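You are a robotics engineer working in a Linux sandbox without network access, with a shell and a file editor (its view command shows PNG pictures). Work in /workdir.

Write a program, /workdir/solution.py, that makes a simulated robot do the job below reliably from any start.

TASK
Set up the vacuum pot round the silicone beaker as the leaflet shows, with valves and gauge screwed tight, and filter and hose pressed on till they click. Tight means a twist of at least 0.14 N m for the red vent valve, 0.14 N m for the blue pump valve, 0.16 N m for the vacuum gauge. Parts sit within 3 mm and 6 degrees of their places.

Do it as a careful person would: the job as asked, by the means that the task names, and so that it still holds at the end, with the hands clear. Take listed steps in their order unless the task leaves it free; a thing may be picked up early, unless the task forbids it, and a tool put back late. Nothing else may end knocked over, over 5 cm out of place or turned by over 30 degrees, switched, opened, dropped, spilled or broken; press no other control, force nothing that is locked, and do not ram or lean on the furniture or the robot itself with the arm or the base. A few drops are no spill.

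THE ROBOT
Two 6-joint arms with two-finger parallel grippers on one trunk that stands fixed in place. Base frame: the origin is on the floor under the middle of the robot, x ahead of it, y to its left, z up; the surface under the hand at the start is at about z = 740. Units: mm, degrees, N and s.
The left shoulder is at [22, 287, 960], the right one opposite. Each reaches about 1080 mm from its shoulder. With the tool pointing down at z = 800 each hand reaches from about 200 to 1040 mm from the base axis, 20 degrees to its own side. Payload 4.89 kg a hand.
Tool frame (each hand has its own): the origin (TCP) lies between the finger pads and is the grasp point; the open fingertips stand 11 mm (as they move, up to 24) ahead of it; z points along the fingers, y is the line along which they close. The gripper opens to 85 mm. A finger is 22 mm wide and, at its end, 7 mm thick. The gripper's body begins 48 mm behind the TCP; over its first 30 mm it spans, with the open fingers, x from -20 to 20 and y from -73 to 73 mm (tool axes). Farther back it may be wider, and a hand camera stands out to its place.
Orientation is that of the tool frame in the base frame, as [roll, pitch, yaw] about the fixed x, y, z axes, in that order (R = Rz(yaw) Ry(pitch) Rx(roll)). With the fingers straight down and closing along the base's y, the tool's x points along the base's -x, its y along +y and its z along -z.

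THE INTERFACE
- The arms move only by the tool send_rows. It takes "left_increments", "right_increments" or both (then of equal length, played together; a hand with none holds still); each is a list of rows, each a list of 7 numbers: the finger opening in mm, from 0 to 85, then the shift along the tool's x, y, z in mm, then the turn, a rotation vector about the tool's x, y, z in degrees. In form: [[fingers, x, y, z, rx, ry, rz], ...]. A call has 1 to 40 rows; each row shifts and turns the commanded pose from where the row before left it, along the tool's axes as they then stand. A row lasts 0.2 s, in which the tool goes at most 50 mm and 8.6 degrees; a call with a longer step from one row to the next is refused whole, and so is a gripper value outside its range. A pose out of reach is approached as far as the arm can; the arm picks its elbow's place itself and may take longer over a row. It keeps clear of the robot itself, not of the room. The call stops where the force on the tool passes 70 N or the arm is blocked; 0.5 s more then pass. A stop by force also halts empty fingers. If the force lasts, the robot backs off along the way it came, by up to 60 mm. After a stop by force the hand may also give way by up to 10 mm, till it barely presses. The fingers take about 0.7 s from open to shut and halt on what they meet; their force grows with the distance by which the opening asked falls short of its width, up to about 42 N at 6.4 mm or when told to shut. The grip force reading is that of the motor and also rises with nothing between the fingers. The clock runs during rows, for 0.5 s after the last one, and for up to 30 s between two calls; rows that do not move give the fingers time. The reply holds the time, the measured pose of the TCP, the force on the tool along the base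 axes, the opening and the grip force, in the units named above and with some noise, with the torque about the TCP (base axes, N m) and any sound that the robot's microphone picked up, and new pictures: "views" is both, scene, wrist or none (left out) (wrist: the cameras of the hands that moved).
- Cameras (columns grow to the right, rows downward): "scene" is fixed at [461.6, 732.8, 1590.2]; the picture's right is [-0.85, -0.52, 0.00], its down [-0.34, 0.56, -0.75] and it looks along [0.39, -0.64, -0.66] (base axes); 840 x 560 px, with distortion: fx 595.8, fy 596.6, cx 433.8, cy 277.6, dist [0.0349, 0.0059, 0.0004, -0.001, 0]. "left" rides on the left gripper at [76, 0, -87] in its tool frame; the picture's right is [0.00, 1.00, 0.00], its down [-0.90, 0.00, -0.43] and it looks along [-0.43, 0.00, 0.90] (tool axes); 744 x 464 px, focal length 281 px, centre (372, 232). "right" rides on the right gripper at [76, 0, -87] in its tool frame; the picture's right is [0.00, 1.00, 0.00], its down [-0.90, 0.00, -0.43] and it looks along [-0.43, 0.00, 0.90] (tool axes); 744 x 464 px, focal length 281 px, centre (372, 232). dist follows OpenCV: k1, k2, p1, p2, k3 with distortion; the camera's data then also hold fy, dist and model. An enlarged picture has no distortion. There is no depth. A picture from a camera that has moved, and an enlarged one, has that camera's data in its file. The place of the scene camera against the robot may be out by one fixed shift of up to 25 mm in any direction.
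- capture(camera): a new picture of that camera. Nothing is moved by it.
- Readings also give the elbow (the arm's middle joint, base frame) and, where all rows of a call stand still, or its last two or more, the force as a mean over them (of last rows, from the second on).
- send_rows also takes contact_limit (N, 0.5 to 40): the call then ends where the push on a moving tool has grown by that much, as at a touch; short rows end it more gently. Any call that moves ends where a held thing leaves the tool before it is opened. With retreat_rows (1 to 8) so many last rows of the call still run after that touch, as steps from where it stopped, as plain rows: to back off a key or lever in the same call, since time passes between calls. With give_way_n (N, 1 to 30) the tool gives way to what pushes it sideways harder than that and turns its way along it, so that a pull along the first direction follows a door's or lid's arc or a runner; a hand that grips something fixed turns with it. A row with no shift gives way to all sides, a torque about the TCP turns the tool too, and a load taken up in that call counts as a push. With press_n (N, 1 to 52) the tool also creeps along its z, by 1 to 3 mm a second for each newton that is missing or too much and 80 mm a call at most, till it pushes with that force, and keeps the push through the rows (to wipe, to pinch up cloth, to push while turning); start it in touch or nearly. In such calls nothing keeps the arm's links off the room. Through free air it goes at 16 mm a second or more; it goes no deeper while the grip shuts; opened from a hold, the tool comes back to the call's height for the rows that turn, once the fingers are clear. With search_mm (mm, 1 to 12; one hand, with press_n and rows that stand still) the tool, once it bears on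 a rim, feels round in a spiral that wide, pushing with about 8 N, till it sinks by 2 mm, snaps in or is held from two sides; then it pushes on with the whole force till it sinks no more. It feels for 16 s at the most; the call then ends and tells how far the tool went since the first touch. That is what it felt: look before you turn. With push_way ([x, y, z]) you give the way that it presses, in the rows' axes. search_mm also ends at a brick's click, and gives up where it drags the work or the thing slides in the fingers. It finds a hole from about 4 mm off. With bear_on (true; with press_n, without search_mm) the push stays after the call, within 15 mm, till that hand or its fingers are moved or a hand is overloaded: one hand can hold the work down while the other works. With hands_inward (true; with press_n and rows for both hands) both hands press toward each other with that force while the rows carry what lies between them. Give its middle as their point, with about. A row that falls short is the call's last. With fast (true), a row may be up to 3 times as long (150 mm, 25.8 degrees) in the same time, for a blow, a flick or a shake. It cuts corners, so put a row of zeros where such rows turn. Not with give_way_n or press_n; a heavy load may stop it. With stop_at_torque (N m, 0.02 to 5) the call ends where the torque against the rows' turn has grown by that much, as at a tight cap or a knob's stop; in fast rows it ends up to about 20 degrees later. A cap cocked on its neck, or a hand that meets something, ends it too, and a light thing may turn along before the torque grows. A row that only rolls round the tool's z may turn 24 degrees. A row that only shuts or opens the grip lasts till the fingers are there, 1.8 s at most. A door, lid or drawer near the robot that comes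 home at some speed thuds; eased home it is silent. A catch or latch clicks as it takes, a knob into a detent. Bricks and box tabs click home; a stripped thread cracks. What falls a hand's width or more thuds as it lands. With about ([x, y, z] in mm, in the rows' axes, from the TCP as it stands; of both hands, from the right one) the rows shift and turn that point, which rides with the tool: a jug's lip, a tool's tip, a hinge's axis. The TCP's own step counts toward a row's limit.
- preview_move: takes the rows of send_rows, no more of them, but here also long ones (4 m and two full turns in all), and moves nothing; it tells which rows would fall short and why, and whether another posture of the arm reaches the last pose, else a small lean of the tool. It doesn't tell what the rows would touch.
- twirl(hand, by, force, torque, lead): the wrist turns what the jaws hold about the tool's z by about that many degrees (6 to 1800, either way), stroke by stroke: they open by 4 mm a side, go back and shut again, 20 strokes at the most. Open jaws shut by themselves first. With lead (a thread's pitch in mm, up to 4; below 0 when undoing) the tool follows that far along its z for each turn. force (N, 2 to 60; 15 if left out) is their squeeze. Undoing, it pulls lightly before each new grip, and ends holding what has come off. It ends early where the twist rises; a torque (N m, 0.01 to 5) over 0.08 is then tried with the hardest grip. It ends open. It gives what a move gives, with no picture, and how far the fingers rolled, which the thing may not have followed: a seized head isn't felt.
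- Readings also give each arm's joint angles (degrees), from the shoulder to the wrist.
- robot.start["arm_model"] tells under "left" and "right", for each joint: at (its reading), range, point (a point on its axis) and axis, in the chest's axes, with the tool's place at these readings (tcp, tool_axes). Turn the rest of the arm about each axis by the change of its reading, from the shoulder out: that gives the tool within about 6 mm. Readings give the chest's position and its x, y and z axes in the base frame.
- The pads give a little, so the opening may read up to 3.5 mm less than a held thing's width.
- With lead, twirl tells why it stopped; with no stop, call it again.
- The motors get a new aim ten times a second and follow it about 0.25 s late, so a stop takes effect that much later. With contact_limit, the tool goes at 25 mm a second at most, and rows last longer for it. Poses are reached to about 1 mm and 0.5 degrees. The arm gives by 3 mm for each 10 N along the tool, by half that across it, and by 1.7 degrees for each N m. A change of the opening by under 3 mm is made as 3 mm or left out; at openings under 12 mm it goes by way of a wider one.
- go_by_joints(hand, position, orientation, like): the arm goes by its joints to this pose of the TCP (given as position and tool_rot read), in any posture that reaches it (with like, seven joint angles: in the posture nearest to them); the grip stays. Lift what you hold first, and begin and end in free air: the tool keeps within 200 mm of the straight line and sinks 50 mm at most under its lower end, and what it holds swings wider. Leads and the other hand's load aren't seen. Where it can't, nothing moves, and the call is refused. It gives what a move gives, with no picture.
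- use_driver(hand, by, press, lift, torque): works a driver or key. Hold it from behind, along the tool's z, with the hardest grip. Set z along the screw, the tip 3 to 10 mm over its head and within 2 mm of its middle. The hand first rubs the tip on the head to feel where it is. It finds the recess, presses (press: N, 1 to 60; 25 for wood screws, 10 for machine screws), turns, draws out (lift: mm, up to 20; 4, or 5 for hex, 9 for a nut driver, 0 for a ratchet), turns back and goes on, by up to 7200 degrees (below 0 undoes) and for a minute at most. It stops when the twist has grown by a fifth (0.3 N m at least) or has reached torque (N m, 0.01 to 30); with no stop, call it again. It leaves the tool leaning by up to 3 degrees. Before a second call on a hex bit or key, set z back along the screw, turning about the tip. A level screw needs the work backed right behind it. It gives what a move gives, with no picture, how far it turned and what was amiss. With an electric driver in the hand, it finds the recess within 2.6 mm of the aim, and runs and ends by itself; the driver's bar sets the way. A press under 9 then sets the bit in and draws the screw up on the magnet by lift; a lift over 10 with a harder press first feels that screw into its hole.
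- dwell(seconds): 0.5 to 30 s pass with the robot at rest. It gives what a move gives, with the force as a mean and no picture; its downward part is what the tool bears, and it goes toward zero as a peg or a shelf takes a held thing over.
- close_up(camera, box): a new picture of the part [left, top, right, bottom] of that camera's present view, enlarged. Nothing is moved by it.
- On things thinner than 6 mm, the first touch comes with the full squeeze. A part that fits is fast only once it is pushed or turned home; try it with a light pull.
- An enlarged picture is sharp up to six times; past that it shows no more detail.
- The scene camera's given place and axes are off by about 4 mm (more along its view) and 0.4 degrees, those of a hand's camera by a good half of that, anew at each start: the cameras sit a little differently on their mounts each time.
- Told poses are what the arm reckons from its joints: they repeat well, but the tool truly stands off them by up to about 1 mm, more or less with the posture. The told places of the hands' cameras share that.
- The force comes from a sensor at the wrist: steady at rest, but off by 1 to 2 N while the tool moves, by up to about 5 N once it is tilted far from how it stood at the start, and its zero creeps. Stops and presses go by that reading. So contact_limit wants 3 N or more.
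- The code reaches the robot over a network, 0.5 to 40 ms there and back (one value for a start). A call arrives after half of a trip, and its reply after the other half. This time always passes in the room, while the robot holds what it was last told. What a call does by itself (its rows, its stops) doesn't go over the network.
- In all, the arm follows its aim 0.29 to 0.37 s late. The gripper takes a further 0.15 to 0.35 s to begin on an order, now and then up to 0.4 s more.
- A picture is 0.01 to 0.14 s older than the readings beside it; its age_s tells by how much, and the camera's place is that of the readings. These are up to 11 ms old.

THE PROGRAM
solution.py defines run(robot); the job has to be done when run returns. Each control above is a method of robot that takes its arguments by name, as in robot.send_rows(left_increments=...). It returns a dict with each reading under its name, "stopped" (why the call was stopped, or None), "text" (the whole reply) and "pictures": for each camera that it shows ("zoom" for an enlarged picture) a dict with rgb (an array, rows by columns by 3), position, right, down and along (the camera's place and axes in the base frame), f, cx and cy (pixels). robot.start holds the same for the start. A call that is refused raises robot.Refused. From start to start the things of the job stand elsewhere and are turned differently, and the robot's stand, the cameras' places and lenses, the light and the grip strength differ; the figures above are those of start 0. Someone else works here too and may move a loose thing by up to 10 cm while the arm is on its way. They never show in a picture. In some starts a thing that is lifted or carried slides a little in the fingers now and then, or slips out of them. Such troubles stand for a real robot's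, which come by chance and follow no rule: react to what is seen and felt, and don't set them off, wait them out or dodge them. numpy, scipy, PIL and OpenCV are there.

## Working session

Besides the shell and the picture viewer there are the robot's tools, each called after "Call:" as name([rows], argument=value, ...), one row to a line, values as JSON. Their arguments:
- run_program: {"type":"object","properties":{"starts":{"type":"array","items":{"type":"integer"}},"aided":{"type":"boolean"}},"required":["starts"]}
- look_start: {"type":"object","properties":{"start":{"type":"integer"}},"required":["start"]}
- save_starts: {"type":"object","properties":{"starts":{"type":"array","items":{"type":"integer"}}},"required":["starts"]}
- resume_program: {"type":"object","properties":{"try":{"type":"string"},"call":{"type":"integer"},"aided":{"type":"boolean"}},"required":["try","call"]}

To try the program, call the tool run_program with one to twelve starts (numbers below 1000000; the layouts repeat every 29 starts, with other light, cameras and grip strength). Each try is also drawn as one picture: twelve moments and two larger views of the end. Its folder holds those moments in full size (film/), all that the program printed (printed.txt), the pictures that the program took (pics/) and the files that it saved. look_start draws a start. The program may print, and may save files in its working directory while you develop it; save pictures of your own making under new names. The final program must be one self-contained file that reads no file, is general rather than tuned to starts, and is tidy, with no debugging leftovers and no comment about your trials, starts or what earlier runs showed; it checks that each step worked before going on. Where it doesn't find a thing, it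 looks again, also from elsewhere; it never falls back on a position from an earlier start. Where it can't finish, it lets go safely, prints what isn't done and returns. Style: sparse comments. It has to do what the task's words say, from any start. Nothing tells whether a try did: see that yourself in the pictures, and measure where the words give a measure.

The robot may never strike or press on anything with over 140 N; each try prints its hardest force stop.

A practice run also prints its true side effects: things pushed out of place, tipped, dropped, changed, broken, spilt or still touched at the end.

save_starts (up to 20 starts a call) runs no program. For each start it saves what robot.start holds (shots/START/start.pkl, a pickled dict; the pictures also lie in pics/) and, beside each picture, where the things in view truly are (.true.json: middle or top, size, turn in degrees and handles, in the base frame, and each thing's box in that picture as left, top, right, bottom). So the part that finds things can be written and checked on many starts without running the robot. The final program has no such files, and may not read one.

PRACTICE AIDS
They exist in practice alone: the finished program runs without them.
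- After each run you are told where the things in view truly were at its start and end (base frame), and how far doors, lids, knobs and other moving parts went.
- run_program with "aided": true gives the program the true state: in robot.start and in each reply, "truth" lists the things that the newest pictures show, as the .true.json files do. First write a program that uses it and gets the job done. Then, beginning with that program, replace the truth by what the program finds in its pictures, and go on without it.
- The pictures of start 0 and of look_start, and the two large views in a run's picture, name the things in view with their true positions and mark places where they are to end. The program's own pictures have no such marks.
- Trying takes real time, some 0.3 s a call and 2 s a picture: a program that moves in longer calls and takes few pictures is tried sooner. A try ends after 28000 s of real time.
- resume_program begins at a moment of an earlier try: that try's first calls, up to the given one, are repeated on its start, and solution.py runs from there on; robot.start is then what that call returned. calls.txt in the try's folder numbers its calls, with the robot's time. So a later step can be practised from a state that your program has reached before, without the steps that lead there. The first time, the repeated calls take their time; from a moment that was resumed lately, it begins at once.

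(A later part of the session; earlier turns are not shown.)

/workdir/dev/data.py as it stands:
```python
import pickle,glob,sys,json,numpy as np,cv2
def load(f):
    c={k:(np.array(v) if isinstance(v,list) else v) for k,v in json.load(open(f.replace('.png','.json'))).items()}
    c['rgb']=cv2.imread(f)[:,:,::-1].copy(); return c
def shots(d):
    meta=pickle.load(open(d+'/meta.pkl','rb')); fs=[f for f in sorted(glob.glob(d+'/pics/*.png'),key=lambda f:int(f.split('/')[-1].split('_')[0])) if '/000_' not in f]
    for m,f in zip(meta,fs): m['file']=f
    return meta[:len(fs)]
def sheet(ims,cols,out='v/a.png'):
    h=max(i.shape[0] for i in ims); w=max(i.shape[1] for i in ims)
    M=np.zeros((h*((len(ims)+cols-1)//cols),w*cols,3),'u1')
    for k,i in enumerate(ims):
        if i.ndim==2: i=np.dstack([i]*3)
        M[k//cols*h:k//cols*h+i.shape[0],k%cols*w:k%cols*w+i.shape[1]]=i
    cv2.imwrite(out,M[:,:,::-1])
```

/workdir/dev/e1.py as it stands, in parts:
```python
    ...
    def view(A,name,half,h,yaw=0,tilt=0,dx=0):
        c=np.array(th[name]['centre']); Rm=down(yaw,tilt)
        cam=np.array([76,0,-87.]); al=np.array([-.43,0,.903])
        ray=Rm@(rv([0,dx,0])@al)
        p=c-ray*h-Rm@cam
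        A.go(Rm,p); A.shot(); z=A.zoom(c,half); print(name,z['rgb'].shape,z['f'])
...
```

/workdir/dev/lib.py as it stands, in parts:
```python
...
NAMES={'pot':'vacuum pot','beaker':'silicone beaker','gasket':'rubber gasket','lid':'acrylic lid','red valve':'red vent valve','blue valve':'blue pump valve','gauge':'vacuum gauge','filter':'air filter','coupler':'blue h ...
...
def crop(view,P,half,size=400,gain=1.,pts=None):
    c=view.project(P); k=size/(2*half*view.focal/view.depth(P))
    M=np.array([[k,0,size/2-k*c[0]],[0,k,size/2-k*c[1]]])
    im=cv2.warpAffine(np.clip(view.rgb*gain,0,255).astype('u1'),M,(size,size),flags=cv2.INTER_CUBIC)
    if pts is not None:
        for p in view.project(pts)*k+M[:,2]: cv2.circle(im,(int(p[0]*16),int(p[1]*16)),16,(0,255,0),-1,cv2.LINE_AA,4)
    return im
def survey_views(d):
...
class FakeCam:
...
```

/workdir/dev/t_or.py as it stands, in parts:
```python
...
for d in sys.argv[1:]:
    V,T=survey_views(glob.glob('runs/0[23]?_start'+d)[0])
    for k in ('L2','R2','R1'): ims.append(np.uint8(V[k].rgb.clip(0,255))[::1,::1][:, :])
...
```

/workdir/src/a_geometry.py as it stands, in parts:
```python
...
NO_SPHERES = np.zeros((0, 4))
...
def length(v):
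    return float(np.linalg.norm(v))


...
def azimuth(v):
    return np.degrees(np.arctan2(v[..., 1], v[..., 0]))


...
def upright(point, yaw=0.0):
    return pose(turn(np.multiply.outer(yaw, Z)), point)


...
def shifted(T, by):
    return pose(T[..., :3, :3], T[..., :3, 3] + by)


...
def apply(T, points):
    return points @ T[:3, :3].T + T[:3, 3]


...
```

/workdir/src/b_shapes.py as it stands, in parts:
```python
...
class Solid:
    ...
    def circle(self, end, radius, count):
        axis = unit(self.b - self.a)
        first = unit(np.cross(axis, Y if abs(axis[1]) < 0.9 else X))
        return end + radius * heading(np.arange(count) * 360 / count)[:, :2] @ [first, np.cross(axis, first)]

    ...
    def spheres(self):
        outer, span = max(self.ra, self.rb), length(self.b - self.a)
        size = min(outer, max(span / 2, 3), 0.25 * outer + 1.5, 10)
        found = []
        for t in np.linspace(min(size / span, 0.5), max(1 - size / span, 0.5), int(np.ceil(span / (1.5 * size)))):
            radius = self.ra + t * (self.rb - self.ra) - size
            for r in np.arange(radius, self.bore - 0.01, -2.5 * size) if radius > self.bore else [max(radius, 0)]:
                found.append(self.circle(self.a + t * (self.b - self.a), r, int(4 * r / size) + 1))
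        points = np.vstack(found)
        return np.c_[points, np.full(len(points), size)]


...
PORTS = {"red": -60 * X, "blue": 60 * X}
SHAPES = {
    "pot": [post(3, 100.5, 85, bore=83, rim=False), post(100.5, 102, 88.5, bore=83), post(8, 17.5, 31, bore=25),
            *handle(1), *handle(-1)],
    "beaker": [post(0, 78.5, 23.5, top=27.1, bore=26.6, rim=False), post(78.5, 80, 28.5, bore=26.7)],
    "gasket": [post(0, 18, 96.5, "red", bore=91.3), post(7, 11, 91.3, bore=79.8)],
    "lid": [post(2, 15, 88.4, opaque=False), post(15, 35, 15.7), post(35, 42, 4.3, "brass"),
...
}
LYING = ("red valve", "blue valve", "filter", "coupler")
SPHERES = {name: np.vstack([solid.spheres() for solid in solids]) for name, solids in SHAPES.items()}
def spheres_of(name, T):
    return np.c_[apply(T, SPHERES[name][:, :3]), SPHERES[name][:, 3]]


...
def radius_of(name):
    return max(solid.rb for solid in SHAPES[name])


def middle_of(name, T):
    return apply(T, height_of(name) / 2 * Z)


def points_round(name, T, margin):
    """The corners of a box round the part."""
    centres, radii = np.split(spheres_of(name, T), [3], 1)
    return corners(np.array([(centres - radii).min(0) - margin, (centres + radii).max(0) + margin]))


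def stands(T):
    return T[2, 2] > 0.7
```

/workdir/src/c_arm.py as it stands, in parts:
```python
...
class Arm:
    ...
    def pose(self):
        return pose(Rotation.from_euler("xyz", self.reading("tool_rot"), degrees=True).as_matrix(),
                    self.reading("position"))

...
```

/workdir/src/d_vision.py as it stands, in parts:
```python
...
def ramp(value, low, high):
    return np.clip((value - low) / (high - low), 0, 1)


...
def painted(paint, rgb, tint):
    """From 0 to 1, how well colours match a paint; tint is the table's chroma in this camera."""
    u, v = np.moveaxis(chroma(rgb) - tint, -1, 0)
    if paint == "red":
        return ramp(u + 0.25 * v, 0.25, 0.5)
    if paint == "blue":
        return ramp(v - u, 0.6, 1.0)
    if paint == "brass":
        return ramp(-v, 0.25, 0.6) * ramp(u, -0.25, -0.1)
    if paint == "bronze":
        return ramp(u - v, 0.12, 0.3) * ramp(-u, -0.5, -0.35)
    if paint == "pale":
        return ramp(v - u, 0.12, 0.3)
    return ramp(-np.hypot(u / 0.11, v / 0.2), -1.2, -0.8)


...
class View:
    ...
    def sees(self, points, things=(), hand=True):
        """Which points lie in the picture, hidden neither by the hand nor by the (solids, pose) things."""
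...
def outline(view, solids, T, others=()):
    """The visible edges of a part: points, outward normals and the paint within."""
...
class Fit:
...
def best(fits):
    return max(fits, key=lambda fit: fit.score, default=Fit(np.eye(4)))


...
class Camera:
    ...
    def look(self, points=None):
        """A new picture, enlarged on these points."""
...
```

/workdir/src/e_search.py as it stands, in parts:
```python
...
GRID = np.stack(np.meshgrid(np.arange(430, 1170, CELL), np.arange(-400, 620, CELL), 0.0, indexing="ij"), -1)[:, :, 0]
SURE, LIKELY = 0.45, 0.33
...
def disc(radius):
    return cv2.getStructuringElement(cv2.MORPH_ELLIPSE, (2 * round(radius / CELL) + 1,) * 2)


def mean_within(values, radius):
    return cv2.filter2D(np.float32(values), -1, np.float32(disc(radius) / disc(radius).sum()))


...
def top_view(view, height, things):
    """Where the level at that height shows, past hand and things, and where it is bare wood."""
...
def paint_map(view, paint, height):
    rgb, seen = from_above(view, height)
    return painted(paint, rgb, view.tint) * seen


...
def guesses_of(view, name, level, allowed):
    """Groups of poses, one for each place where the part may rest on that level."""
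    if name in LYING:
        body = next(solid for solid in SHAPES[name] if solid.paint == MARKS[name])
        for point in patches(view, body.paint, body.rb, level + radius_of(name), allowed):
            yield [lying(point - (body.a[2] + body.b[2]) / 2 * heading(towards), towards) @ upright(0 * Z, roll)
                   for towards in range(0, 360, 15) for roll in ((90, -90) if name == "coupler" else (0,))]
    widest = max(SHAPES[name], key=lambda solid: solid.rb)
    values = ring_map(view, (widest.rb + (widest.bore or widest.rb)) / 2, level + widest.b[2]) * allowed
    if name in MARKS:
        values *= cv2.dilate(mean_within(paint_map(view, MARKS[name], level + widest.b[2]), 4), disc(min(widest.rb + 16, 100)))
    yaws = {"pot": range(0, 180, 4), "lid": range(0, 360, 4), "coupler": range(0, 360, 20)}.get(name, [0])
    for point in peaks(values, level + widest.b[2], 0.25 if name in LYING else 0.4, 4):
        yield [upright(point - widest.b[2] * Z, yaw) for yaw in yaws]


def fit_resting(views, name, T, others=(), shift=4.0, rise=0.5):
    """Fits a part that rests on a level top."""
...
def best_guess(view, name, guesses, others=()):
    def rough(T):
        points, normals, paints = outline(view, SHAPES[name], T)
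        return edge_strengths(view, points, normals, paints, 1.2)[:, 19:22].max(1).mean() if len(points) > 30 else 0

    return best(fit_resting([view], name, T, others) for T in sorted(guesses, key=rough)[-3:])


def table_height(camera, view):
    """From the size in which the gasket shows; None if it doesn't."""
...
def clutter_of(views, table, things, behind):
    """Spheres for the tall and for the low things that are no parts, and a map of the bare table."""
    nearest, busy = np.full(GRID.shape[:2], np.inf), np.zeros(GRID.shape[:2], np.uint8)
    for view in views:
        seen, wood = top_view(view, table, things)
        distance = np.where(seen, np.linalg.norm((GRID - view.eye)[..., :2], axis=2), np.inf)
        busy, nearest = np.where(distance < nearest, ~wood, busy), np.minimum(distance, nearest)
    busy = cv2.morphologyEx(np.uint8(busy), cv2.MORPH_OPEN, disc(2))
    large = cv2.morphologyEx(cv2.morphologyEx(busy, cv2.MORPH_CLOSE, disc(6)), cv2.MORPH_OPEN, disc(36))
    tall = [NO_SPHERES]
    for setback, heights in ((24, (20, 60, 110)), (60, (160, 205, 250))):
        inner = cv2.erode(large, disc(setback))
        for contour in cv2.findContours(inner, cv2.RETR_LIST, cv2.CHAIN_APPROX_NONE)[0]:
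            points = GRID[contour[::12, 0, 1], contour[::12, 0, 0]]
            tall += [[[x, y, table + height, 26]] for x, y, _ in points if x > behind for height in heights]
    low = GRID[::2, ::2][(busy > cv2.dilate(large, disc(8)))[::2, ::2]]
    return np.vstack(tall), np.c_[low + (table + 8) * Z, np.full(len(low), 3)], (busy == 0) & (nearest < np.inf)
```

View /workdir/v/a.png

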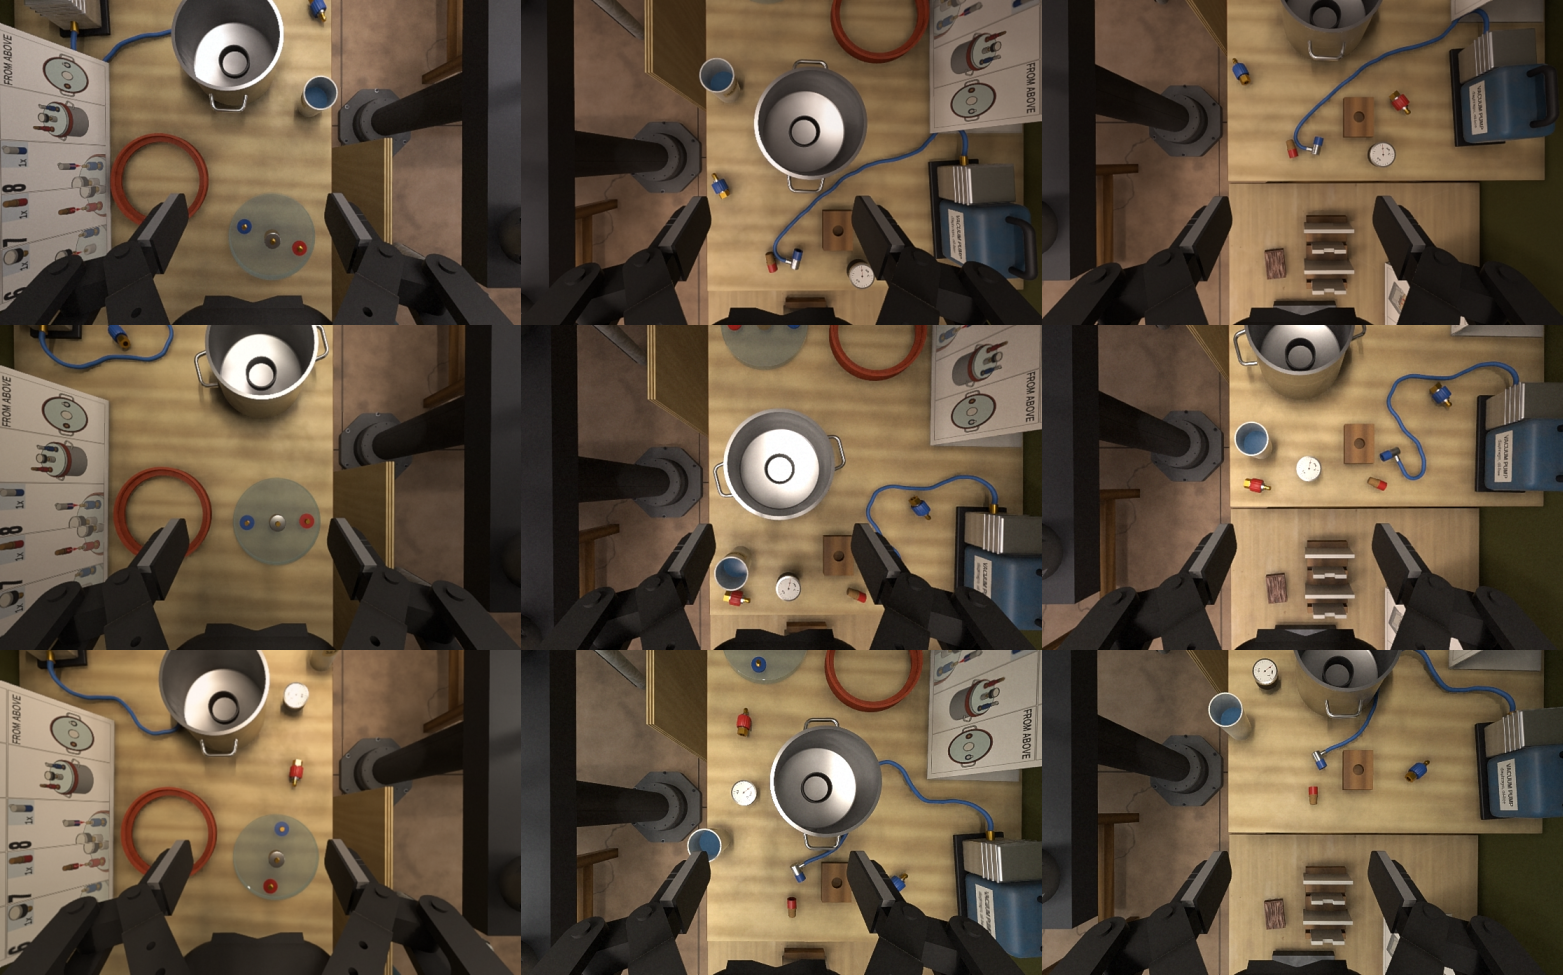

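```bash
cd /workdir && for f in e9 e10 e11 e12 e13 e14 e15; do echo "# $f"; cat dev/$f.py; done; ls runs | tr '\n' ' '
```

```text
# e9
def run(robot):
    L=Arm(robot,'left'); R=Arm(robot,'right')
    P=np.array([787,30.,0]); port=P+60*az(-92)
    R.w=36
    R.send([[36,0,0,0,0,0,-23.75]]*8); R.show('back'); R.grip(0)
    R.send([[0,0,0,1.4/360*20,0,0,20]]*14); R.show('turn'); R.tw('blue pump','lid','gasket')
    for i in range(16):
        R.send([[0,0,0,1.4/360*4,0,0,4]]); R.show(f'turn {280+4*i+4}')
        if abs(R.r['right_wrist_torque'][2])>0.1: R.tw('blue pump','lid','gasket')
        if abs(R.r['right_wrist_torque'][2])>0.3: break
    R.grip(42); R.tw('blue pump','lid','gasket')
    R.go(R.C[:3,:3],R.T[:3,3]+[0,0,50]); R.send([[42,0,0,0,0,0,-20]]*8)
    # coupler
    n=az(-104); base=np.array([770,-227,887.5])-n*(-0)-n*16.3+az(166)*1.2
    G=lean(-104,45); z=G[:,2]; s0=3; d=0.3
    p=base+s0*n-(tip(19)-d)*z
    R.go(down(),[760,-260,1080]); R.grip(32); R.go(G,p-80*z+[0,0,30]); R.go(G,p-20*z,step=20); R.tw('coupler'); R.zoom(base+18*n,35)
# e10
def run(robot):
    L=Arm(robot,'left'); R=Arm(robot,'right')
    port=np.array([785.6,-30.2,0])
    n=az(-104); base=np.array([775.6,-210.8,887.5])
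    G=lean(-104,45); z=G[:,2]; R.w=32
    p=base+4.7*n+2.3*Z_-tip(19)*z
    R.go(G,p-15*z); R.go(G,p,step=5,contact_limit=5); R.tw('coupler'); R.zoom(base+18*n,30)
    R.grip(0); R.tw('coupler'); R.zoom(base+18*n,30)
    off=G.T@(base-p)
    R.go(G,p+[0,0,60],step=20); R.tw('coupler'); R.go(G,p+[0,0,200],step=30); R.tw('coupler')
    H=lean(-90,45,False); o=H@off
    R.go(H,port+[0,0,1075]-o); R.tw('coupler','block','gauge','filter'); R.zoom(port+[0,0,1070],35); R.scene(port+[0,0,1000],200)
    R.go(H,port+[0,0,1058]-o,step=8); R.tw('coupler'); R.zoom(port+[0,0,1058],30)
    for zz in np.arange(1057,1036,-1.):
        R.go(H,port+[0,0,zz]-o)
        print('   base z',(R.T[:3,3]+R.T[:3,:3]@off))
        if R.r['right_wrist_force'][2]>40: break
    R.tw('coupler','lid','gasket','blue pump'); R.zoom(port+[0,0,1050],30)
# e11
def run(robot):
    L=Arm(robot,'left'); c=robot.start['pictures']['scene']
    if c['position'][1]<0: L=Arm(robot,'right')
    P=np.array(c['position'])+560*np.array(c['along'])+60*np.array(c['down'])
    z=np.array(c['down']); y=np.array(c['along'])
    for k,yy in enumerate((y,np.array(c['right']))):
        best=None
        for sg in (1,-1):
            R=np.c_[np.cross(sg*yy,z),sg*yy,z]; R=Rot.from_matrix(R).as_matrix(); q=L.K.ik(pose(R,P))
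            if q is not None and (best is None or abs(q[5])<best[0]): best=(abs(q[5]),R)
        L.jgo(best[1],P)
        for w in ((85,20) if k==0 else (0,20,35,60,85)):
            L.grip(w,3); print('POSE',k,w,L.T.tolist()); L.scene(P-70*z,130)
    L.scene(P-150*z,230)
# e12
def run(robot):
    R=Arm(robot,'right'); R.opening=0
    port=np.array([785.6,-30.2,0]); P=(787,30)
    room=Room(878,np.vstack([ring(P,85,986,12,30),ring(P,40,986,12,12),[[785.6,-30,1040,16]]]))
    n=heading(-104); base=np.array([775.6,-210.8,887.5])
    G=leaning(-104,45); p=base+4.7*n+2.3*Z-fingertip(19)*G[:,2]
    off=G.T@(base-p)
    H=leaning(-100,45,False); o=H@off
    path=R.route(pose(H,port+[0,0,1085]-o),room); print(len(path)); R.play(path); show(R)
    tw(R,'coupler','block','gauge','filter',P=port+[0,0,1070])
    R.line(pose(H,port+[0,0,1058]-o),8); tw(R,'coupler',P=port+[0,0,1058])
    for zz in np.arange(1057,1034,-1.):
        R.line(pose(H,port+[0,0,zz]-o)); show(R,f'{zz} base {apply(R.pose,off)}')
        if R.reading('wrist_force')[2]>40: break
    tw(R,'coupler','lid','gasket','blue pump',P=port+[0,0,1050])
# e13
def run(robot):
    R=Arm(robot,'right'); R.opening=0
    port=np.array([785.3,-30.5,0]); P=(787,30)
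    R.aim=shifted(R.pose,[0.3,0.5,-6])*1
    R.aim=R.pose
    for i in range(14):
        R.line(shifted(R.aim,-1.5*Z)); show(R,i)
        if R.reading('wrist_force')[2]>45 or 'click' in R.reply['text']: break
    tw(R,'coupler','lid','gasket','blue pump',P=port+[0,0,1050])
    R.line(shifted(R.aim,(R.pose[2,3]-R.aim[2,3])*Z)); show(R,'relax')
    for i in range(3):
        R.line(about(port,5*Z)@R.aim); show(R,'swivel'); tw(R,'coupler','lid','blue pump')
    R.line(about(port,-15*Z)@R.aim); show(R,'back')
    for i in range(2):
        R.line(shifted(R.aim,1*Z)); show(R,'pull')
    tw(R,'coupler','lid','blue pump')
    R.grip(30); R.line(backed(R.aim,50)); tw(R,'coupler','lid','blue pump',P=port+[0,0,1050])
# e14
def run(robot):
    R=Arm(robot,'right'); R.grip(36)
    R.send([[36,0,0,0,0,0,-20]]*6); R.grip(0); show(R)
    for i in range(22):
        R.send([[0,0,0,0,0,0,3]]+[[0,0,0,0,0,0,0]]*2); show(R,3*i+3)
        if i%2==1: tw(R,'lid','blue pump','gasket','vacuum pot')
    R.grip(42); tw(R,'lid','blue pump','gasket','pot')
# e15
import pickle
def run(robot):
    A={n:Arm(robot,n) for n in ('left','right')}; meta=[]; T={}
    room=Room(878+130,NO_SPHERES)
    def shot(a,label):
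        r=robot.capture(camera=a.name); t=truth(r); T.update(t); meta.append(dict(label=label,arm=a.name,T=a.pose,w=a.width,truth=t)); return r['pictures'][a.name],t
    def zoom(a,label,box):
        robot.close_up(camera=a.name,box=[int(v) for v in box]); meta.append(dict(label=label,arm=a.name,T=a.pose,w=a.width,truth=dict(T)))
    def go(a,G):
        p=a.route(G,room); 
        if p is None: print('no route',a.name,G[:3,3]); return
        a.play(p); show(a)
    L,R=A['left'],A['right']; done=set()
    for a,p,k in ((L,(760,440,1190),'L1'),(R,(760,-290,1190),'R1'),(R,(740,-40,1180),'R2')):
        go(a,pose(leaning(90*a.side,25),p)); c,t=shot(a,k)
        if k[1]=='1': zoom(a,'fingers',(196,225,548,445))
        for n in t:
            if n in done or not any(q in n for q in ('valve','filter','coupler','vacuum gauge','beaker')): continue
            u,v=pj(c,t[n]['centre'])
            if 30<v<265 and 50<u<694: done.add(n); zoom(a,n,(u-62,max(0,v-39),u+62,max(0,v-39)+78))
    print('unseen',[n for n in T if n not in done])
    pickle.dump(meta,open('meta.pkl','wb'))
001_start0 004_start0 005_start0 006_start0 007_start0 008_start0 009_start0 010_start0 011_start0 012_start0 013_start0 014_start0 015_start0 015_start1 015_start2 015_start3 015_start4 015_start5 016_start0 017_start0 018_start0 019_start0 020_start29 020_start30 020_start31 020_start32 020_start33 020_start34 020_start35 020_start36 020_start37 020_start38 020_start39 020_start40 021_start0 021_start21 021_start9 022_start0 023_start0 024_start0 024_start1 024_start2 025_start58 025_start59 025_start60 025_start61 025_start62 025_start63 025_start64 025_start65 025_start66 025_start67 025_start68 025_start69 
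```

```bash
cd /workdir && cat dev/e6.py dev/e7.py dev/e8.py; cut -c1-330 runs/010_start0/printed.txt | head -40; echo; cut -c1-260 runs/018_start0/printed.txt | head -24; tail -5 runs/018_start0/calls.txt | cut -c1-300
```

```text
def run(robot):
    L=Arm(robot,'left'); R=Arm(robot,'right')
    n=az(118); c0=np.array([616,-77,891.5])
    def mv(Rm,p,**k):
        R.send(R.rows(R.C,pose(Rm,p),**k))
    def tell(tag):
        t=truth(robot.capture(camera='right'))['blue pump valve']; print(tag,t['centre'],t['yaw'],t['tilt'],'w',R.r['right_gripper_width'],'t',R.r['clock'])
    first=True
    for t,s,d,turn in ((45,24,6,3),(45,20,6,8),(30,22,8,8),(45,24,6,8)):
        print('== tilt',t,'s',s,'d',d,'turn',turn)
        c=c0+(s-27)*n
        G=lean(118,t); z=G[:,2]; p=c-(tip(27)-d)*z
        R.grip(42)
        if first: R.jgo(G,p-80*z+[0,0,40]); first=False
        mv(G,p-15*z,step=20); mv(G,p); R.grip(0)
        up=np.array([0,0,80.]); mv(G,p+up,step=20); tell('lifted')
        for a in (45,90,0):
            Rm=G@rv([0,-a,0]) if (G@rv([0,-10,0])@G.T@n)[2]>0 else G@rv([0,a,0])
            mv(Rm,c+up-(tip(27)-d)*Rm[:,2],turn=turn); tell(f'turned {a}')
        mv(G,p+[0,0,1],step=20); R.grip(42); mv(G,p-15*z); tell('down')
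        c0=np.array(truth(robot.capture(camera='right'))['blue pump valve']['centre']); c0[2]=891.5
def run(robot):
    L=Arm(robot,'left'); R=Arm(robot,'right')
    L.jgo(down(),[520,420,1150])
    P=np.array([787,30.,0]); port=P+60*az(-92)
    n=az(118); c=np.array([616,-77,891.5])-3*n
    G=lean(118,45); z=G[:,2]; p=c-(tip(27)-6)*z
    R.grip(42)
    R.jgo(G,p-80*z+[0,0,40]); R.go(G,p-15*z,step=20); R.go(G,p); R.grip(0)
    R.go(G,p+[0,0,190],step=20)
    H=lean(-150,45,False); z=H[:,2]; off=-(tip(27)-6)*z
    R.go(H,port+[0,0,1008+24+40]+off); R.go(H,port+[0,0,1008+24+7]+off,step=10); R.tw('blue pump','lid'); R.zoom(port+[0,0,1015],25)
    R.go(H,port+[0,0,998+24]+off,step=1,contact_limit=4); R.tw('blue pump','lid'); R.zoom(port+[0,0,1015],25)
    print('base z',R.T[2,3]-off[2]-24)
    R.still(press_n=8,push_way=list(H.T@-Z_)); R.tw('blue pump','lid')
    print('base z',R.T[2,3]-off[2]-24)
    R.still(press_n=8,push_way=list(H.T@-Z_),search_mm=4); R.tw('blue pump','lid'); R.zoom(port+[0,0,1015],25)
    print('base z',R.T[2,3]-off[2]-24)
    R.grip(42); R.tw('blue pump','lid'); R.zoom(port+[0,0,1015],25)
    R.go(H,R.T[:3,3]-50*z+[0,0,30],step=10); R.tw('blue pump','lid'); R.zoom(port+[0,0,1025],35)
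def run(robot):
    L=Arm(robot,'left'); R=Arm(robot,'right')
    P=np.array([787,30.,0]); port=P+60*az(-92)
    R.w=42; D=down(0)
    R.go(D,port+[-30,-20,1100]); R.go(D,port+[0,0,1085]); R.go(D,port+[0,0,1046],step=15); R.tw('blue pump','lid','gasket')
    R.twirl(by=360,force=15,lead=2); R.tw('blue pump','lid','gasket'); R.zoom(port+[0,0,1015],30)
    R.twirl(by=360,force=15,lead=2); R.tw('blue pump','lid','gasket'); R.zoom(port+[0,0,1015],30)
    R.twirl(by=900,force=15,lead=2,torque=0.18); R.tw('blue pump','lid','gasket','pot'); R.zoom(port+[0,0,1015],30)
    print(R.r['text'])
== tilt 45 s 24 d 6 turn 3
right grip 42 -> 42.5 0.1 p [ 591.9 -324.2 1164.2] F [0.5, 0.2, 0.2] False t 101.3 []
right jgo at [ 584.8  -18.6 1000.6] err [-0.13 -0.03 -0.07] 0.21 F [0.0, -1.6, -2.3] Tq [-0.01, -0.15, 0.05] w 42.5 0.0 t 105.2 []
right grip 0 -> 26.6 41.0 p [611.7 -68.8 903.6] F [0.0, -0.9, -0.1] False t 109.2 []
lifted [616.0, -77.0, 971.0] 6.0 90 w 26.6 t 110.7
turned 45 [616.0, -77.0, 973.0] -62.0 45 w 26.6 t 114.6
turned 90 [617.0, -79.0, 974.0] -62.0 1 w 26.6 t 118.5
turned 0 [616.0, -76.0, 971.0] 6.0 90 w 26.6 t 125.2
right grip 42 -> 42.5 0.1 p [611.3 -68.8 904.3] F [0.0, -1.3, -1.0] False t 128.0 []
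down [620.0, -74.0, 891.0] 28.0 90 w 42.5 t 128.9
== tilt 45 s 20 d 6 turn 8
right grip 42 -> 42.5 0.0 p [606.5 -59.  913.8] F [-0.1, -1.8, -1.5] False t 129.8 []
right grip 0 -> 26.6 41.6 p [617.8 -69.  903.6] F [0.1, -1.2, -1.9] False t 133.7 []
lifted [620.0, -75.0, 971.0] 28.0 90 w 26.6 t 135.2
turned 45 [621.0, -76.0, 975.0] -31.0 45 w 26.6 t 137.1
turned 90 [624.0, -80.0, 977.0] -39.0 0 w 26.6 t 139.0
turned 0 [620.0, -74.0, 971.0] 28.0 90 w 26.6 t 142.1
right grip 42 -> 42.5 0.0 p [617.8 -69.  904.3] F [-0.1, -0.8, -0.9] False t 144.9 []
down [625.0, -72.0, 891.0] 27.0 90 w 42.5 t 145.7
== tilt 30 s 22 d 8 turn 8
right grip 42 -> 42.5 0.1 p [612.1 -59.6 913.5] F [0.3, -1.5, -1.6] False t 146.7 []
right grip 0 -> 26.6 42.3 p [623.9 -69.4 904.2] F [0.3, -0.1, -0.8] False t 150.1 []
lifted [625.0, -72.0, 971.0] 28.0 90 w 26.6 t 151.6
turned 45 [626.0, -74.0, 974.0] -7.0 45 w 26.6 t 153.5
turned 90 [628.0, -77.0, 975.0] -16.0 0 w 26.6 t 155.4
turned 0 [625.0, -72.0, 971.0] 27.0 90 w 26.6 t 158.5
right grip 42 -> 42.5 0.0 p [623.8 -69.5 904.9] F [0.2, -0.1, -0.5] False t 161.3 []
down [630.0, -70.0, 891.0] 27.0 90 w 42.5 t 162.2
== tilt 45 s 24 d 6 turn 8
right grip 42 -> 42.5 0.2 p [620.6 -63.2 916.4] F [0.2, -0.7, -1.1] False t 163.1 []
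right grip 0 -> 26.6 41.9 p [625.7 -61.7 902.8] F [0.5, -0.7, -1.6] False t 167.0 []
lifted [630.0, -70.0, 971.0] 28.0 90 w 26.6 t 168.4
turned 45 [631.0, -71.0, 973.0] 13.0 45 w 26.6 t 170.4
turned 90 [632.0, -73.0, 974.0] 8.0 1 w 26.6 t 172.3
turned 0 [631.0, -70.0, 971.0] 27.0 90 w 26.6 t 175.4
right grip 42 -> 42.5 0.1 p [625.4 -61.8 903.3] F [0.4, -0.2, -1.1] False t 178.3 []
down [636.0, -66.0, 891.0] 27.0 90 w 42.5 t 179.2

right 3 at [ 786.   -30.5 1042.4] err [ 0.1 -0.1  0. ] F [-2.1  2.6 -0.4] Tq [-0.06 -0.1   0.15] w 26.6 41.7 t 221.2 []
right 6 at [ 786.   -30.5 1042.4] err [0. 0. 0.] F [-1.7  2.7 -0.5] Tq [-0.08 -0.04  0.15] w 26.6 41.6 t 222.1 ['right hand out of reach, approached as far as the arm can: row 1 (row 1: joint 6 at its end (1 is at the shoulder); short by 1.0 mm and 4.0 degrees
right 9 at [ 785.8  -31.5 1042.2] err [0. 0. 0.] F [-0.4  2.5 -0.6] Tq [ 0.06 -0.02  0.04] w 26.6 41.6 t 222.9 ['right hand out of reach, approached as far as the arm can: row 1 (row 1: joint 6 at its end (1 is at the shoulder); short by 1.0 mm and 3.0 degrees
   truth vacuum pot [787.0, 30.0, 929.0] -93.0 0 [878.0, 980.0]
   truth rubber gasket [787.0, 28.0, 982.0] -91.0 0 [973.0, 991.0]
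   truth acrylic lid [788.0, 28.0, 1005.0] -93.0 0 [984.0, 1027.0]
   truth blue pump valve [785.0, -32.0, 1029.0] -136.0 0 [1002.0, 1055.0]
   truth vacuum pot leaflet [1143.0, 238.0, 1010.0] -90.0 0 [878.0, 1143.0]
right 12 at [ 786.5  -32.5 1042.5] err [0. 0. 0.] F [-2.   2.8 -0.7] Tq [-0.02 -0.02  0.1 ] w 26.6 42.0 t 223.9 ['right hand out of reach, approached as far as the arm can: row 1 (row 1: joint 6 at its end (1 is at the shoulder); short by 1.0 mm and 3.0 degree
right 15 at [ 786.5  -33.3 1042.2] err [0. 0. 0.] F [-1.3  3.8 -0.4] Tq [-0.31 -0.04  0.1 ] w 26.6 41.9 t 224.7 ['right hand out of reach, approached as far as the arm can: row 1 (row 1: joint 6 at its end (1 is at the shoulder); short by 1.0 mm and 3.0 degree
right 18 at [ 786.8  -33.9 1042.5] err [0. 0. 0.] F [-2.4  5.4 -0.2] Tq [-0.25  0.06  0.13] w 26.6 42.0 t 225.6 ['right hand out of reach, approached as far as the arm can: row 1 (row 1: joint 6 at its end (1 is at the shoulder); short by 1.0 mm and 3.0 degree
   truth vacuum pot [787.0, 30.0, 929.0] -93.0 0 [878.0, 980.0]
   truth rubber gasket [788.0, 28.0, 982.0] -91.0 0 [973.0, 991.0]
   truth acrylic lid [789.0, 26.0, 1006.0] -93.0 0 [984.0, 1028.0]
   truth blue pump valve [786.0, -34.0, 1029.0] -136.0 0 [1002.0, 1056.0]
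   truth vacuum pot leaflet [1143.0, 238.0, 1010.0] -90.0 0 [878.0, 1143.0]
right 21 at [ 786.9  -34.7 1042.6] err [0. 0. 0.] F [-3.1  5.2  0.2] Tq [-0.08 -0.03  0.17] w 26.6 41.7 t 226.5 ['right hand out of reach, approached as far as the arm can: row 1 (row 1: joint 6 at its end (1 is at the shoulder); short by 1.0 mm and 3.0 degree
right 24 at [ 787.   -35.2 1042.7] err [0. 0. 0.] F [-3.7  7.2  0. ] Tq [-0.02  0.07  0.17] w 26.6 41.3 t 227.4 ['right hand out of reach, approached as far as the arm can: row 1 (row 1: joint 6 at its end (1 is at the shoulder); short by 1.0 mm and 3.0 degree
right 27 at [ 786.9  -35.5 1042.9] err [0. 0. 0.] F [-3.1  8.   0.2] Tq [0.04 0.09 0.18] w 26.6 41.5 t 228.3 ['right hand out of reach, approached as far as the arm can: row 1 (row 1: joint 6 at its end (1 is at the shoulder); short by 1.0 mm and 3.0 degrees)'
   truth vacuum pot [787.0, 30.0, 929.0] -93.0 0 [878.0, 980.0]
   truth rubber gasket [788.0, 28.0, 982.0] -91.0 0 [973.0, 991.0]
   truth acrylic lid [788.0, 25.0, 1007.0] -92.0 1 [983.0, 1031.0]
   truth blue pump valve [786.0, -35.0, 1029.0] -136.0 1 [1002.0, 1056.0]
right 30 at [ 787.   -36.6 1042.7] err [0. 0. 0.] F [-2.8  8.9  0.1] Tq [0.1  0.15 0.17] w 26.6 41.6 t 229.2 ['right hand out of reach, approached as far as the arm can: row 1 (row 1: joint 6 at its end (1 is at the shoulder); short by 1.0 mm and 3.0 degrees)'
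162 238.9 s send_rows
163 238.9 s capture
164 239.8 s send_rows
165 241.7 s send_rows
166 241.7 s capture
```

```bash
cd /workdir && python - <<'E'
s=open('src/b_shapes.py').read()
s=s.replace("size = min(outer, max(span / 2, 3), 0.25 * outer + 1.5, 10)","size = min(outer, max(span / 2, 3), 0.25 * outer + 1.5, 5 if self.bore else 10)")
s=s.replace('''LYING = (''','''# For each part in the leaflet's order: what it goes on, and where in that part's frame.
SEATS = {
    "beaker": ("pot", 8 * Z),
    "gasket": ("pot", 95 * Z),
    "lid": ("gasket", 11 * Z),
    "red valve": ("lid", PORTS["red"] + 17.6 * Z),
    "blue valve": ("lid", PORTS["blue"] + 17.6 * Z),
    "gauge": ("lid", 35 * Z),
    "filter": ("red valve", 39.7 * Z),
    "coupler": ("blue valve", 39.7 * Z),
}
LYING = (''')
s+='''

def resting(T):
    """The level frame at a part's foot; its x runs along the part if that lies."""
    return upright(T[:3, 3], azimuth(T[:3, 0 if stands(T) else 2]))
'''
open('src/b_shapes.py','w').write(s)

s=open('src/d_vision.py').read()
s=s.replace("return ramp(v - u, 0.12, 0.3)\n    return","return ramp(v - u, 0.35, 0.6)\n    return")
open('src/d_vision.py','w').write(s)

s=open('src/e_search.py').read()
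s=s.replace('''    yaws = {"pot"''','''    if name == "beaker":
        values *= ramp(mean_within(paint_map(view, "pale", level + widest.b[2]), 22), 0.15, 0.5)
    yaws = {"pot"''')
s=s.replace('''    large = cv2.morphologyEx(cv2.morphologyEx(busy, cv2.MORPH_CLOSE, disc(6)), cv2.MORPH_OPEN, disc(36))
''','''    large, medium = (cv2.morphologyEx(cv2.morphologyEx(busy, cv2.MORPH_CLOSE, disc(gaps)), cv2.MORPH_OPEN, disc(size))
                     for gaps, size in ((6, 36), (14, 26)))
    large |= medium & cv2.dilate(large, disc(80))
''')
open('src/e_search.py','w').write(s)
E
cat > src/f_scene.py <<'E'


# ---------------------------------------------------------------- what is known of the table

class Scene:
    def __init__(self):
        self.table = None
        self.poses, self.scores = {}, {}
        self.built = []
        self.tall, self.low, self.bare = NO_SPHERES, NO_SPHERES, None

    def things(self, without=(), least=0.0):
        return [(SHAPES[name], T) for name, T in self.poses.items() if name not in without and self.scores[name] >= least]

    def spheres(self, without=()):
        return np.vstack([self.tall] + [spheres_of(name, T) for name, T in self.poses.items() if name not in without])

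    def sure_of(self, name):
        return self.scores.get(name, 0) >= SURE

    def seat(self, name):
        support, place = SEATS[name]
        return apply(self.poses[support], place)

    def note(self, name, fit):
        """Takes a part's new pose; what is built on it goes along."""
        for rider in self.built:
            if SEATS[rider][0] == name:
                self.note(rider, Fit(fit.pose @ np.linalg.inv(self.poses[name]) @ self.poses[rider], self.scores[rider]))
        self.poses[name], self.scores[name] = fit.pose, fit.score

    def forget(self, name):
        self.poses.pop(name, None)
        self.scores.pop(name, None)

    def search(self, camera, view, name, level, others):
        """The best fit among the places in the view where the part may rest, each looked at closely."""
        allowed, filled = np.ones(GRID.shape[:2], bool), []
        if level == self.table:
            for solids, T in others:
                filled.append(([replace(solid, bore=solid.bore * (solid.bore > 75 > solid.b[2]), opaque=True) for solid in solids], T))
                if min(radius_of(name), max(solid.rb for solid in solids)) > 80:
                    allowed &= np.linalg.norm((GRID - T[:3, 3])[..., :2], axis=2) > 100
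        if level == self.table and radius_of(name) < 50:
            seen, wood = top_view(view, level, [])
            allowed &= mean_within(wood, 50) > 0.3 * mean_within(seen, 50)
        found = best([])
        for guesses in guesses_of(view, name, level, allowed):
            centre = np.mean([middle_of(name, T) for T in guesses], 0)
            if radius_of(name) > 80 or view.sees(np.array([[*centre[:2], level + 9]]), filled, hand=False)[0]:
                around = np.vstack([points_round(name, T, 8) for T in guesses])
                found = best([found, best_guess(camera.look(around), name, guesses, others)])
                if found.score >= SURE:
                    break
        return found

    def find(self, camera, view, names):
        """Searches the view for those of the parts that aren't surely known."""
        for name in names:
            if not self.sure_of(name):
                fit = self.search(camera, view, name, self.table, self.things([name], 0.4))
                if fit.score > max(LIKELY, self.scores.get(name, 0)):
                    self.note(name, fit)

    def measure_table(self, views):
        """Sets the table's height by how the large parts show from several places."""
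        fits = [fit_resting(views, name, self.poses[name], self.things([name]), rise=4)
                for name in ("pot", "gasket", "lid", "beaker") if name in self.poses]
        rise = np.median([fit.pose[2, 3] for fit in fits]) - self.table
        self.table += rise
        self.poses = {name: shifted(T, rise * Z) for name, T in self.poses.items()}
E
cat > dev/t_det.py <<'E'
from lib import *
ims=[]
for d in sys.argv[2:]:
    V,T=survey_views(glob.glob('runs/0[23]?_start'+d)[0]); t0=time.time(); S=Scene(); nz=0
    for k,v in V.items():
        cam=FakeCam(v)
        if S.table is None: S.table=table_height(cam,v)
        if S.table: S.find(cam,v,list(SHAPES))
        nz+=cam.n
    h=S.table; hs=[round(fit_resting(list(V.values()),n,S.poses[n],S.things([n]),rise=4).pose[2,3],1) for n in ('pot','gasket','lid','beaker') if n in S.poses]
    S.measure_table(list(V.values()))
    print(d,round(time.time()-t0),nz,round(h,1),np.array(hs),' '.join(f"{n}:{S.scores[n]*100:.0f}/{length((middle_of(n,S.poses[n])-T[NAMES[n]]['centre'])[:2]):.1f}" if n in S.poses else n+':NONE' for n in SHAPES),flush=True)
    S.tall,S.low,S.bare=tall,low,bare=clutter_of(V.values(),S.table,S.things(),S.poses['pot'][0,3])
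    pickle.dump(S.__dict__,open(f'v/scene{d}.pkl','wb'))
    im=np.dstack([bare*np.uint8(150)]*3)
    for sp,col in ((S.spheres(),(0,160,255)),(low,(255,255,0)),(tall,(255,0,0))):
        for x,y,z,r in sp: cv2.circle(im,(int((y+400)/2),int((x-430)/2)),int(r/2),col,1)
    ims.append(im[::-1,::-1])
sheet(ims,3,sys.argv[1])
E
export OMP_NUM_THREADS=1 OPENBLAS_NUM_THREADS=1; (python dev/t_det.py v/a.png 58 59 60 61 62 63 > v/o1 2>&1 & python dev/t_det.py v/b.png 64 65 66 67 68 69 > v/o2 2>&1; wait); cat v/o1 v/o2
```

```text
58 35 46 877.7 [877.7 877.3 875.4 877. ] pot:62/1.3 beaker:73/2.2 gasket:57/1.6 lid:45/2.5 red valve:78/2.1 blue valve:60/2.4 gauge:58/1.1 filter:51/1.9 coupler:63/5.4
59 32 43 879.1 [878.9 878.6 878.7 876.6] pot:65/1.4 beaker:63/1.2 gasket:46/0.6 lid:59/2.3 red valve:49/1.0 blue valve:49/2.1 gauge:71/0.8 filter:83/1.6 coupler:56/6.7
60 35 45 876.0 [877.1 876.  876.4 876.1] pot:63/1.2 beaker:58/1.4 gasket:48/1.0 lid:60/0.6 red valve:76/0.5 blue valve:61/0.9 gauge:54/1.0 filter:84/1.5 coupler:63/5.5
61 32 43 878.4 [877.7 878.1 877.3 876.4] pot:60/1.6 beaker:60/2.0 gasket:56/1.8 lid:68/0.9 red valve:71/1.6 blue valve:68/2.6 gauge:58/2.2 filter:56/2.1 coupler:66/6.3
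62 31 80 878.5 [877.9 877.8 876.9] pot:64/0.5 beaker:67/1.4 gasket:51/1.5 lid:NONE red valve:74/1.0 blue valve:60/1.6 gauge:72/0.5 filter:83/0.8 coupler:62/4.6
63 23 39 876.3 [877.6 876.5 875.4] pot:64/1.3 beaker:64/2.0 gasket:46/0.6 lid:NONE red valve:78/0.8 blue valve:69/1.4 gauge:66/0.9 filter:82/1.8 coupler:58/4.5
64 33 38 876.9 [876.7 876.5 875.9 877. ] pot:63/1.0 beaker:72/0.2 gasket:48/1.1 lid:55/1.3 red valve:53/2.8 blue valve:66/1.7 gauge:51/0.7 filter:80/0.8 coupler:64/4.6
65 38 45 878.1 [878.4 878.2 877.7 876.1] pot:59/0.9 beaker:60/1.1 gasket:47/1.1 lid:61/1.3 red valve:74/1.1 blue valve:47/1.9 gauge:72/2.1 filter:76/0.5 coupler:64/4.3
66 49 73 876.6 [877.7 876.5 876.3 878. ] pot:59/1.5 beaker:68/1.2 gasket:54/1.0 lid:51/0.6 red valve:68/1.0 blue valve:71/1.1 gauge:50/1.5 filter:67/1.8 coupler:48/6.1
67 31 43 878.1 [878.3 878.1 877.1 877.7] pot:64/1.2 beaker:73/1.7 gasket:47/0.9 lid:55/2.3 red valve:71/1.1 blue valve:65/2.5 gauge:59/1.7 filter:66/2.1 coupler:66/6.3
68 21 31 877.9 [876.6 876.3 878.4] pot:58/0.6 beaker:70/3.3 gasket:52/1.0 lid:NONE red valve:65/1.4 blue valve:50/2.3 gauge:60/0.7 filter:61/0.7 coupler:49/21.6
69 23 30 877.7 [878.1 877.1 877.2 877.3] pot:62/1.3 beaker:63/0.5 gasket:49/1.8 lid:59/1.5 red valve:52/0.9 blue valve:46/1.3 gauge:69/1.1 filter:75/1.3 coupler:52/6.1
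```

View /workdir/v/a.png

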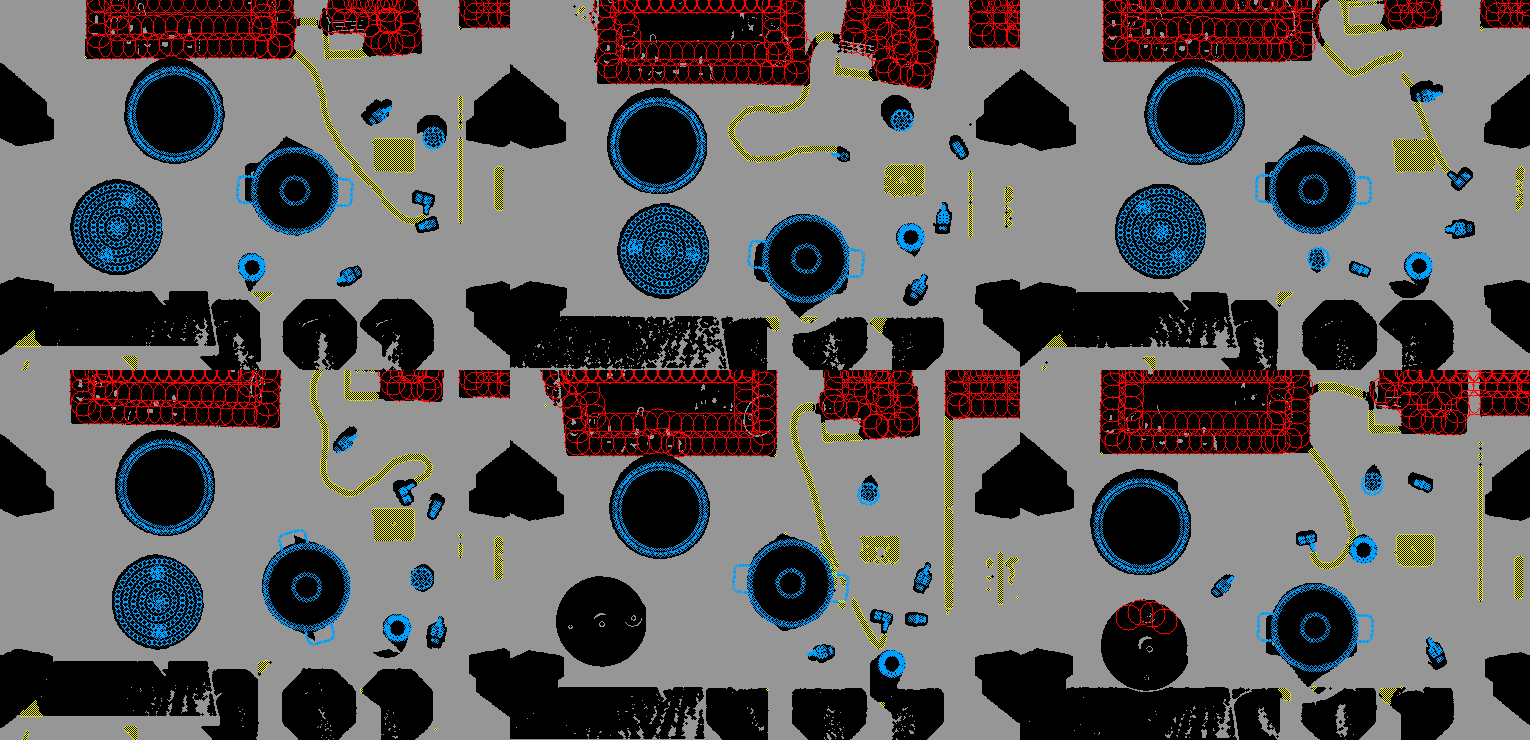

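```bash
cd /workdir && cat > dev/t_c.py <<'E'
from lib import *
ims=[]; d,name=sys.argv[1:3]
V,T=survey_views(glob.glob('runs/0[23]?_start'+d)[0]); S=Scene(); S.__dict__=pickle.load(open(f'v/scene{d}.pkl','rb')); P=np.array(T[NAMES[name]]['centre']); print(T[NAMES[name]],S.poses[name])
for k in ('L2','R2','R1'):
    v=V[k]
    for g in guesses_of(v,name,S.table,True):
        if length((g[0][:3,3]-P)[:2])>45: continue
        z=FakeCam(v).look(np.vstack([points_round(name,x,8) for x in g])); f=best_guess(z,name,g,S.things([name])); print(k,f.score,middle_of(name,f.pose),stands(f.pose))
        ims.append(crop(z,P,45,380,pts=outline(z,SHAPES[name],f.pose)[0][::2]))
sheet(ims,4)
E
python dev/t_c.py 68 coupler
```

```text
{'name': 'blue hose coupler', 'centre': [876.0, -204.0, 887.0], 'size': [19.0, 30.0, 36.0], 'yaw': -46.0, 'tilt': 90, 'foot_top_z': [877.0, 898.0]} [[  -0.63    0.01    0.77  882.53]
 [   0.77   -0.02    0.63 -207.61]
 [   0.02    1.      0.    885.82]
 [   0.      0.      0.      1.  ]]
R2 0.5012765869498254 [ 896.68 -196.98  885.87] False
R2 0.2555987238883972 [ 869.11 -175.24  894.27] True
R1 0.6909136176109314 [ 881.76 -208.28  885.86] False
R1 0.2889832854270935 [ 864.89 -194.48  885.89] False
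R1 0.35299423336982727 [ 882.28 -206.08  894.23] True
```

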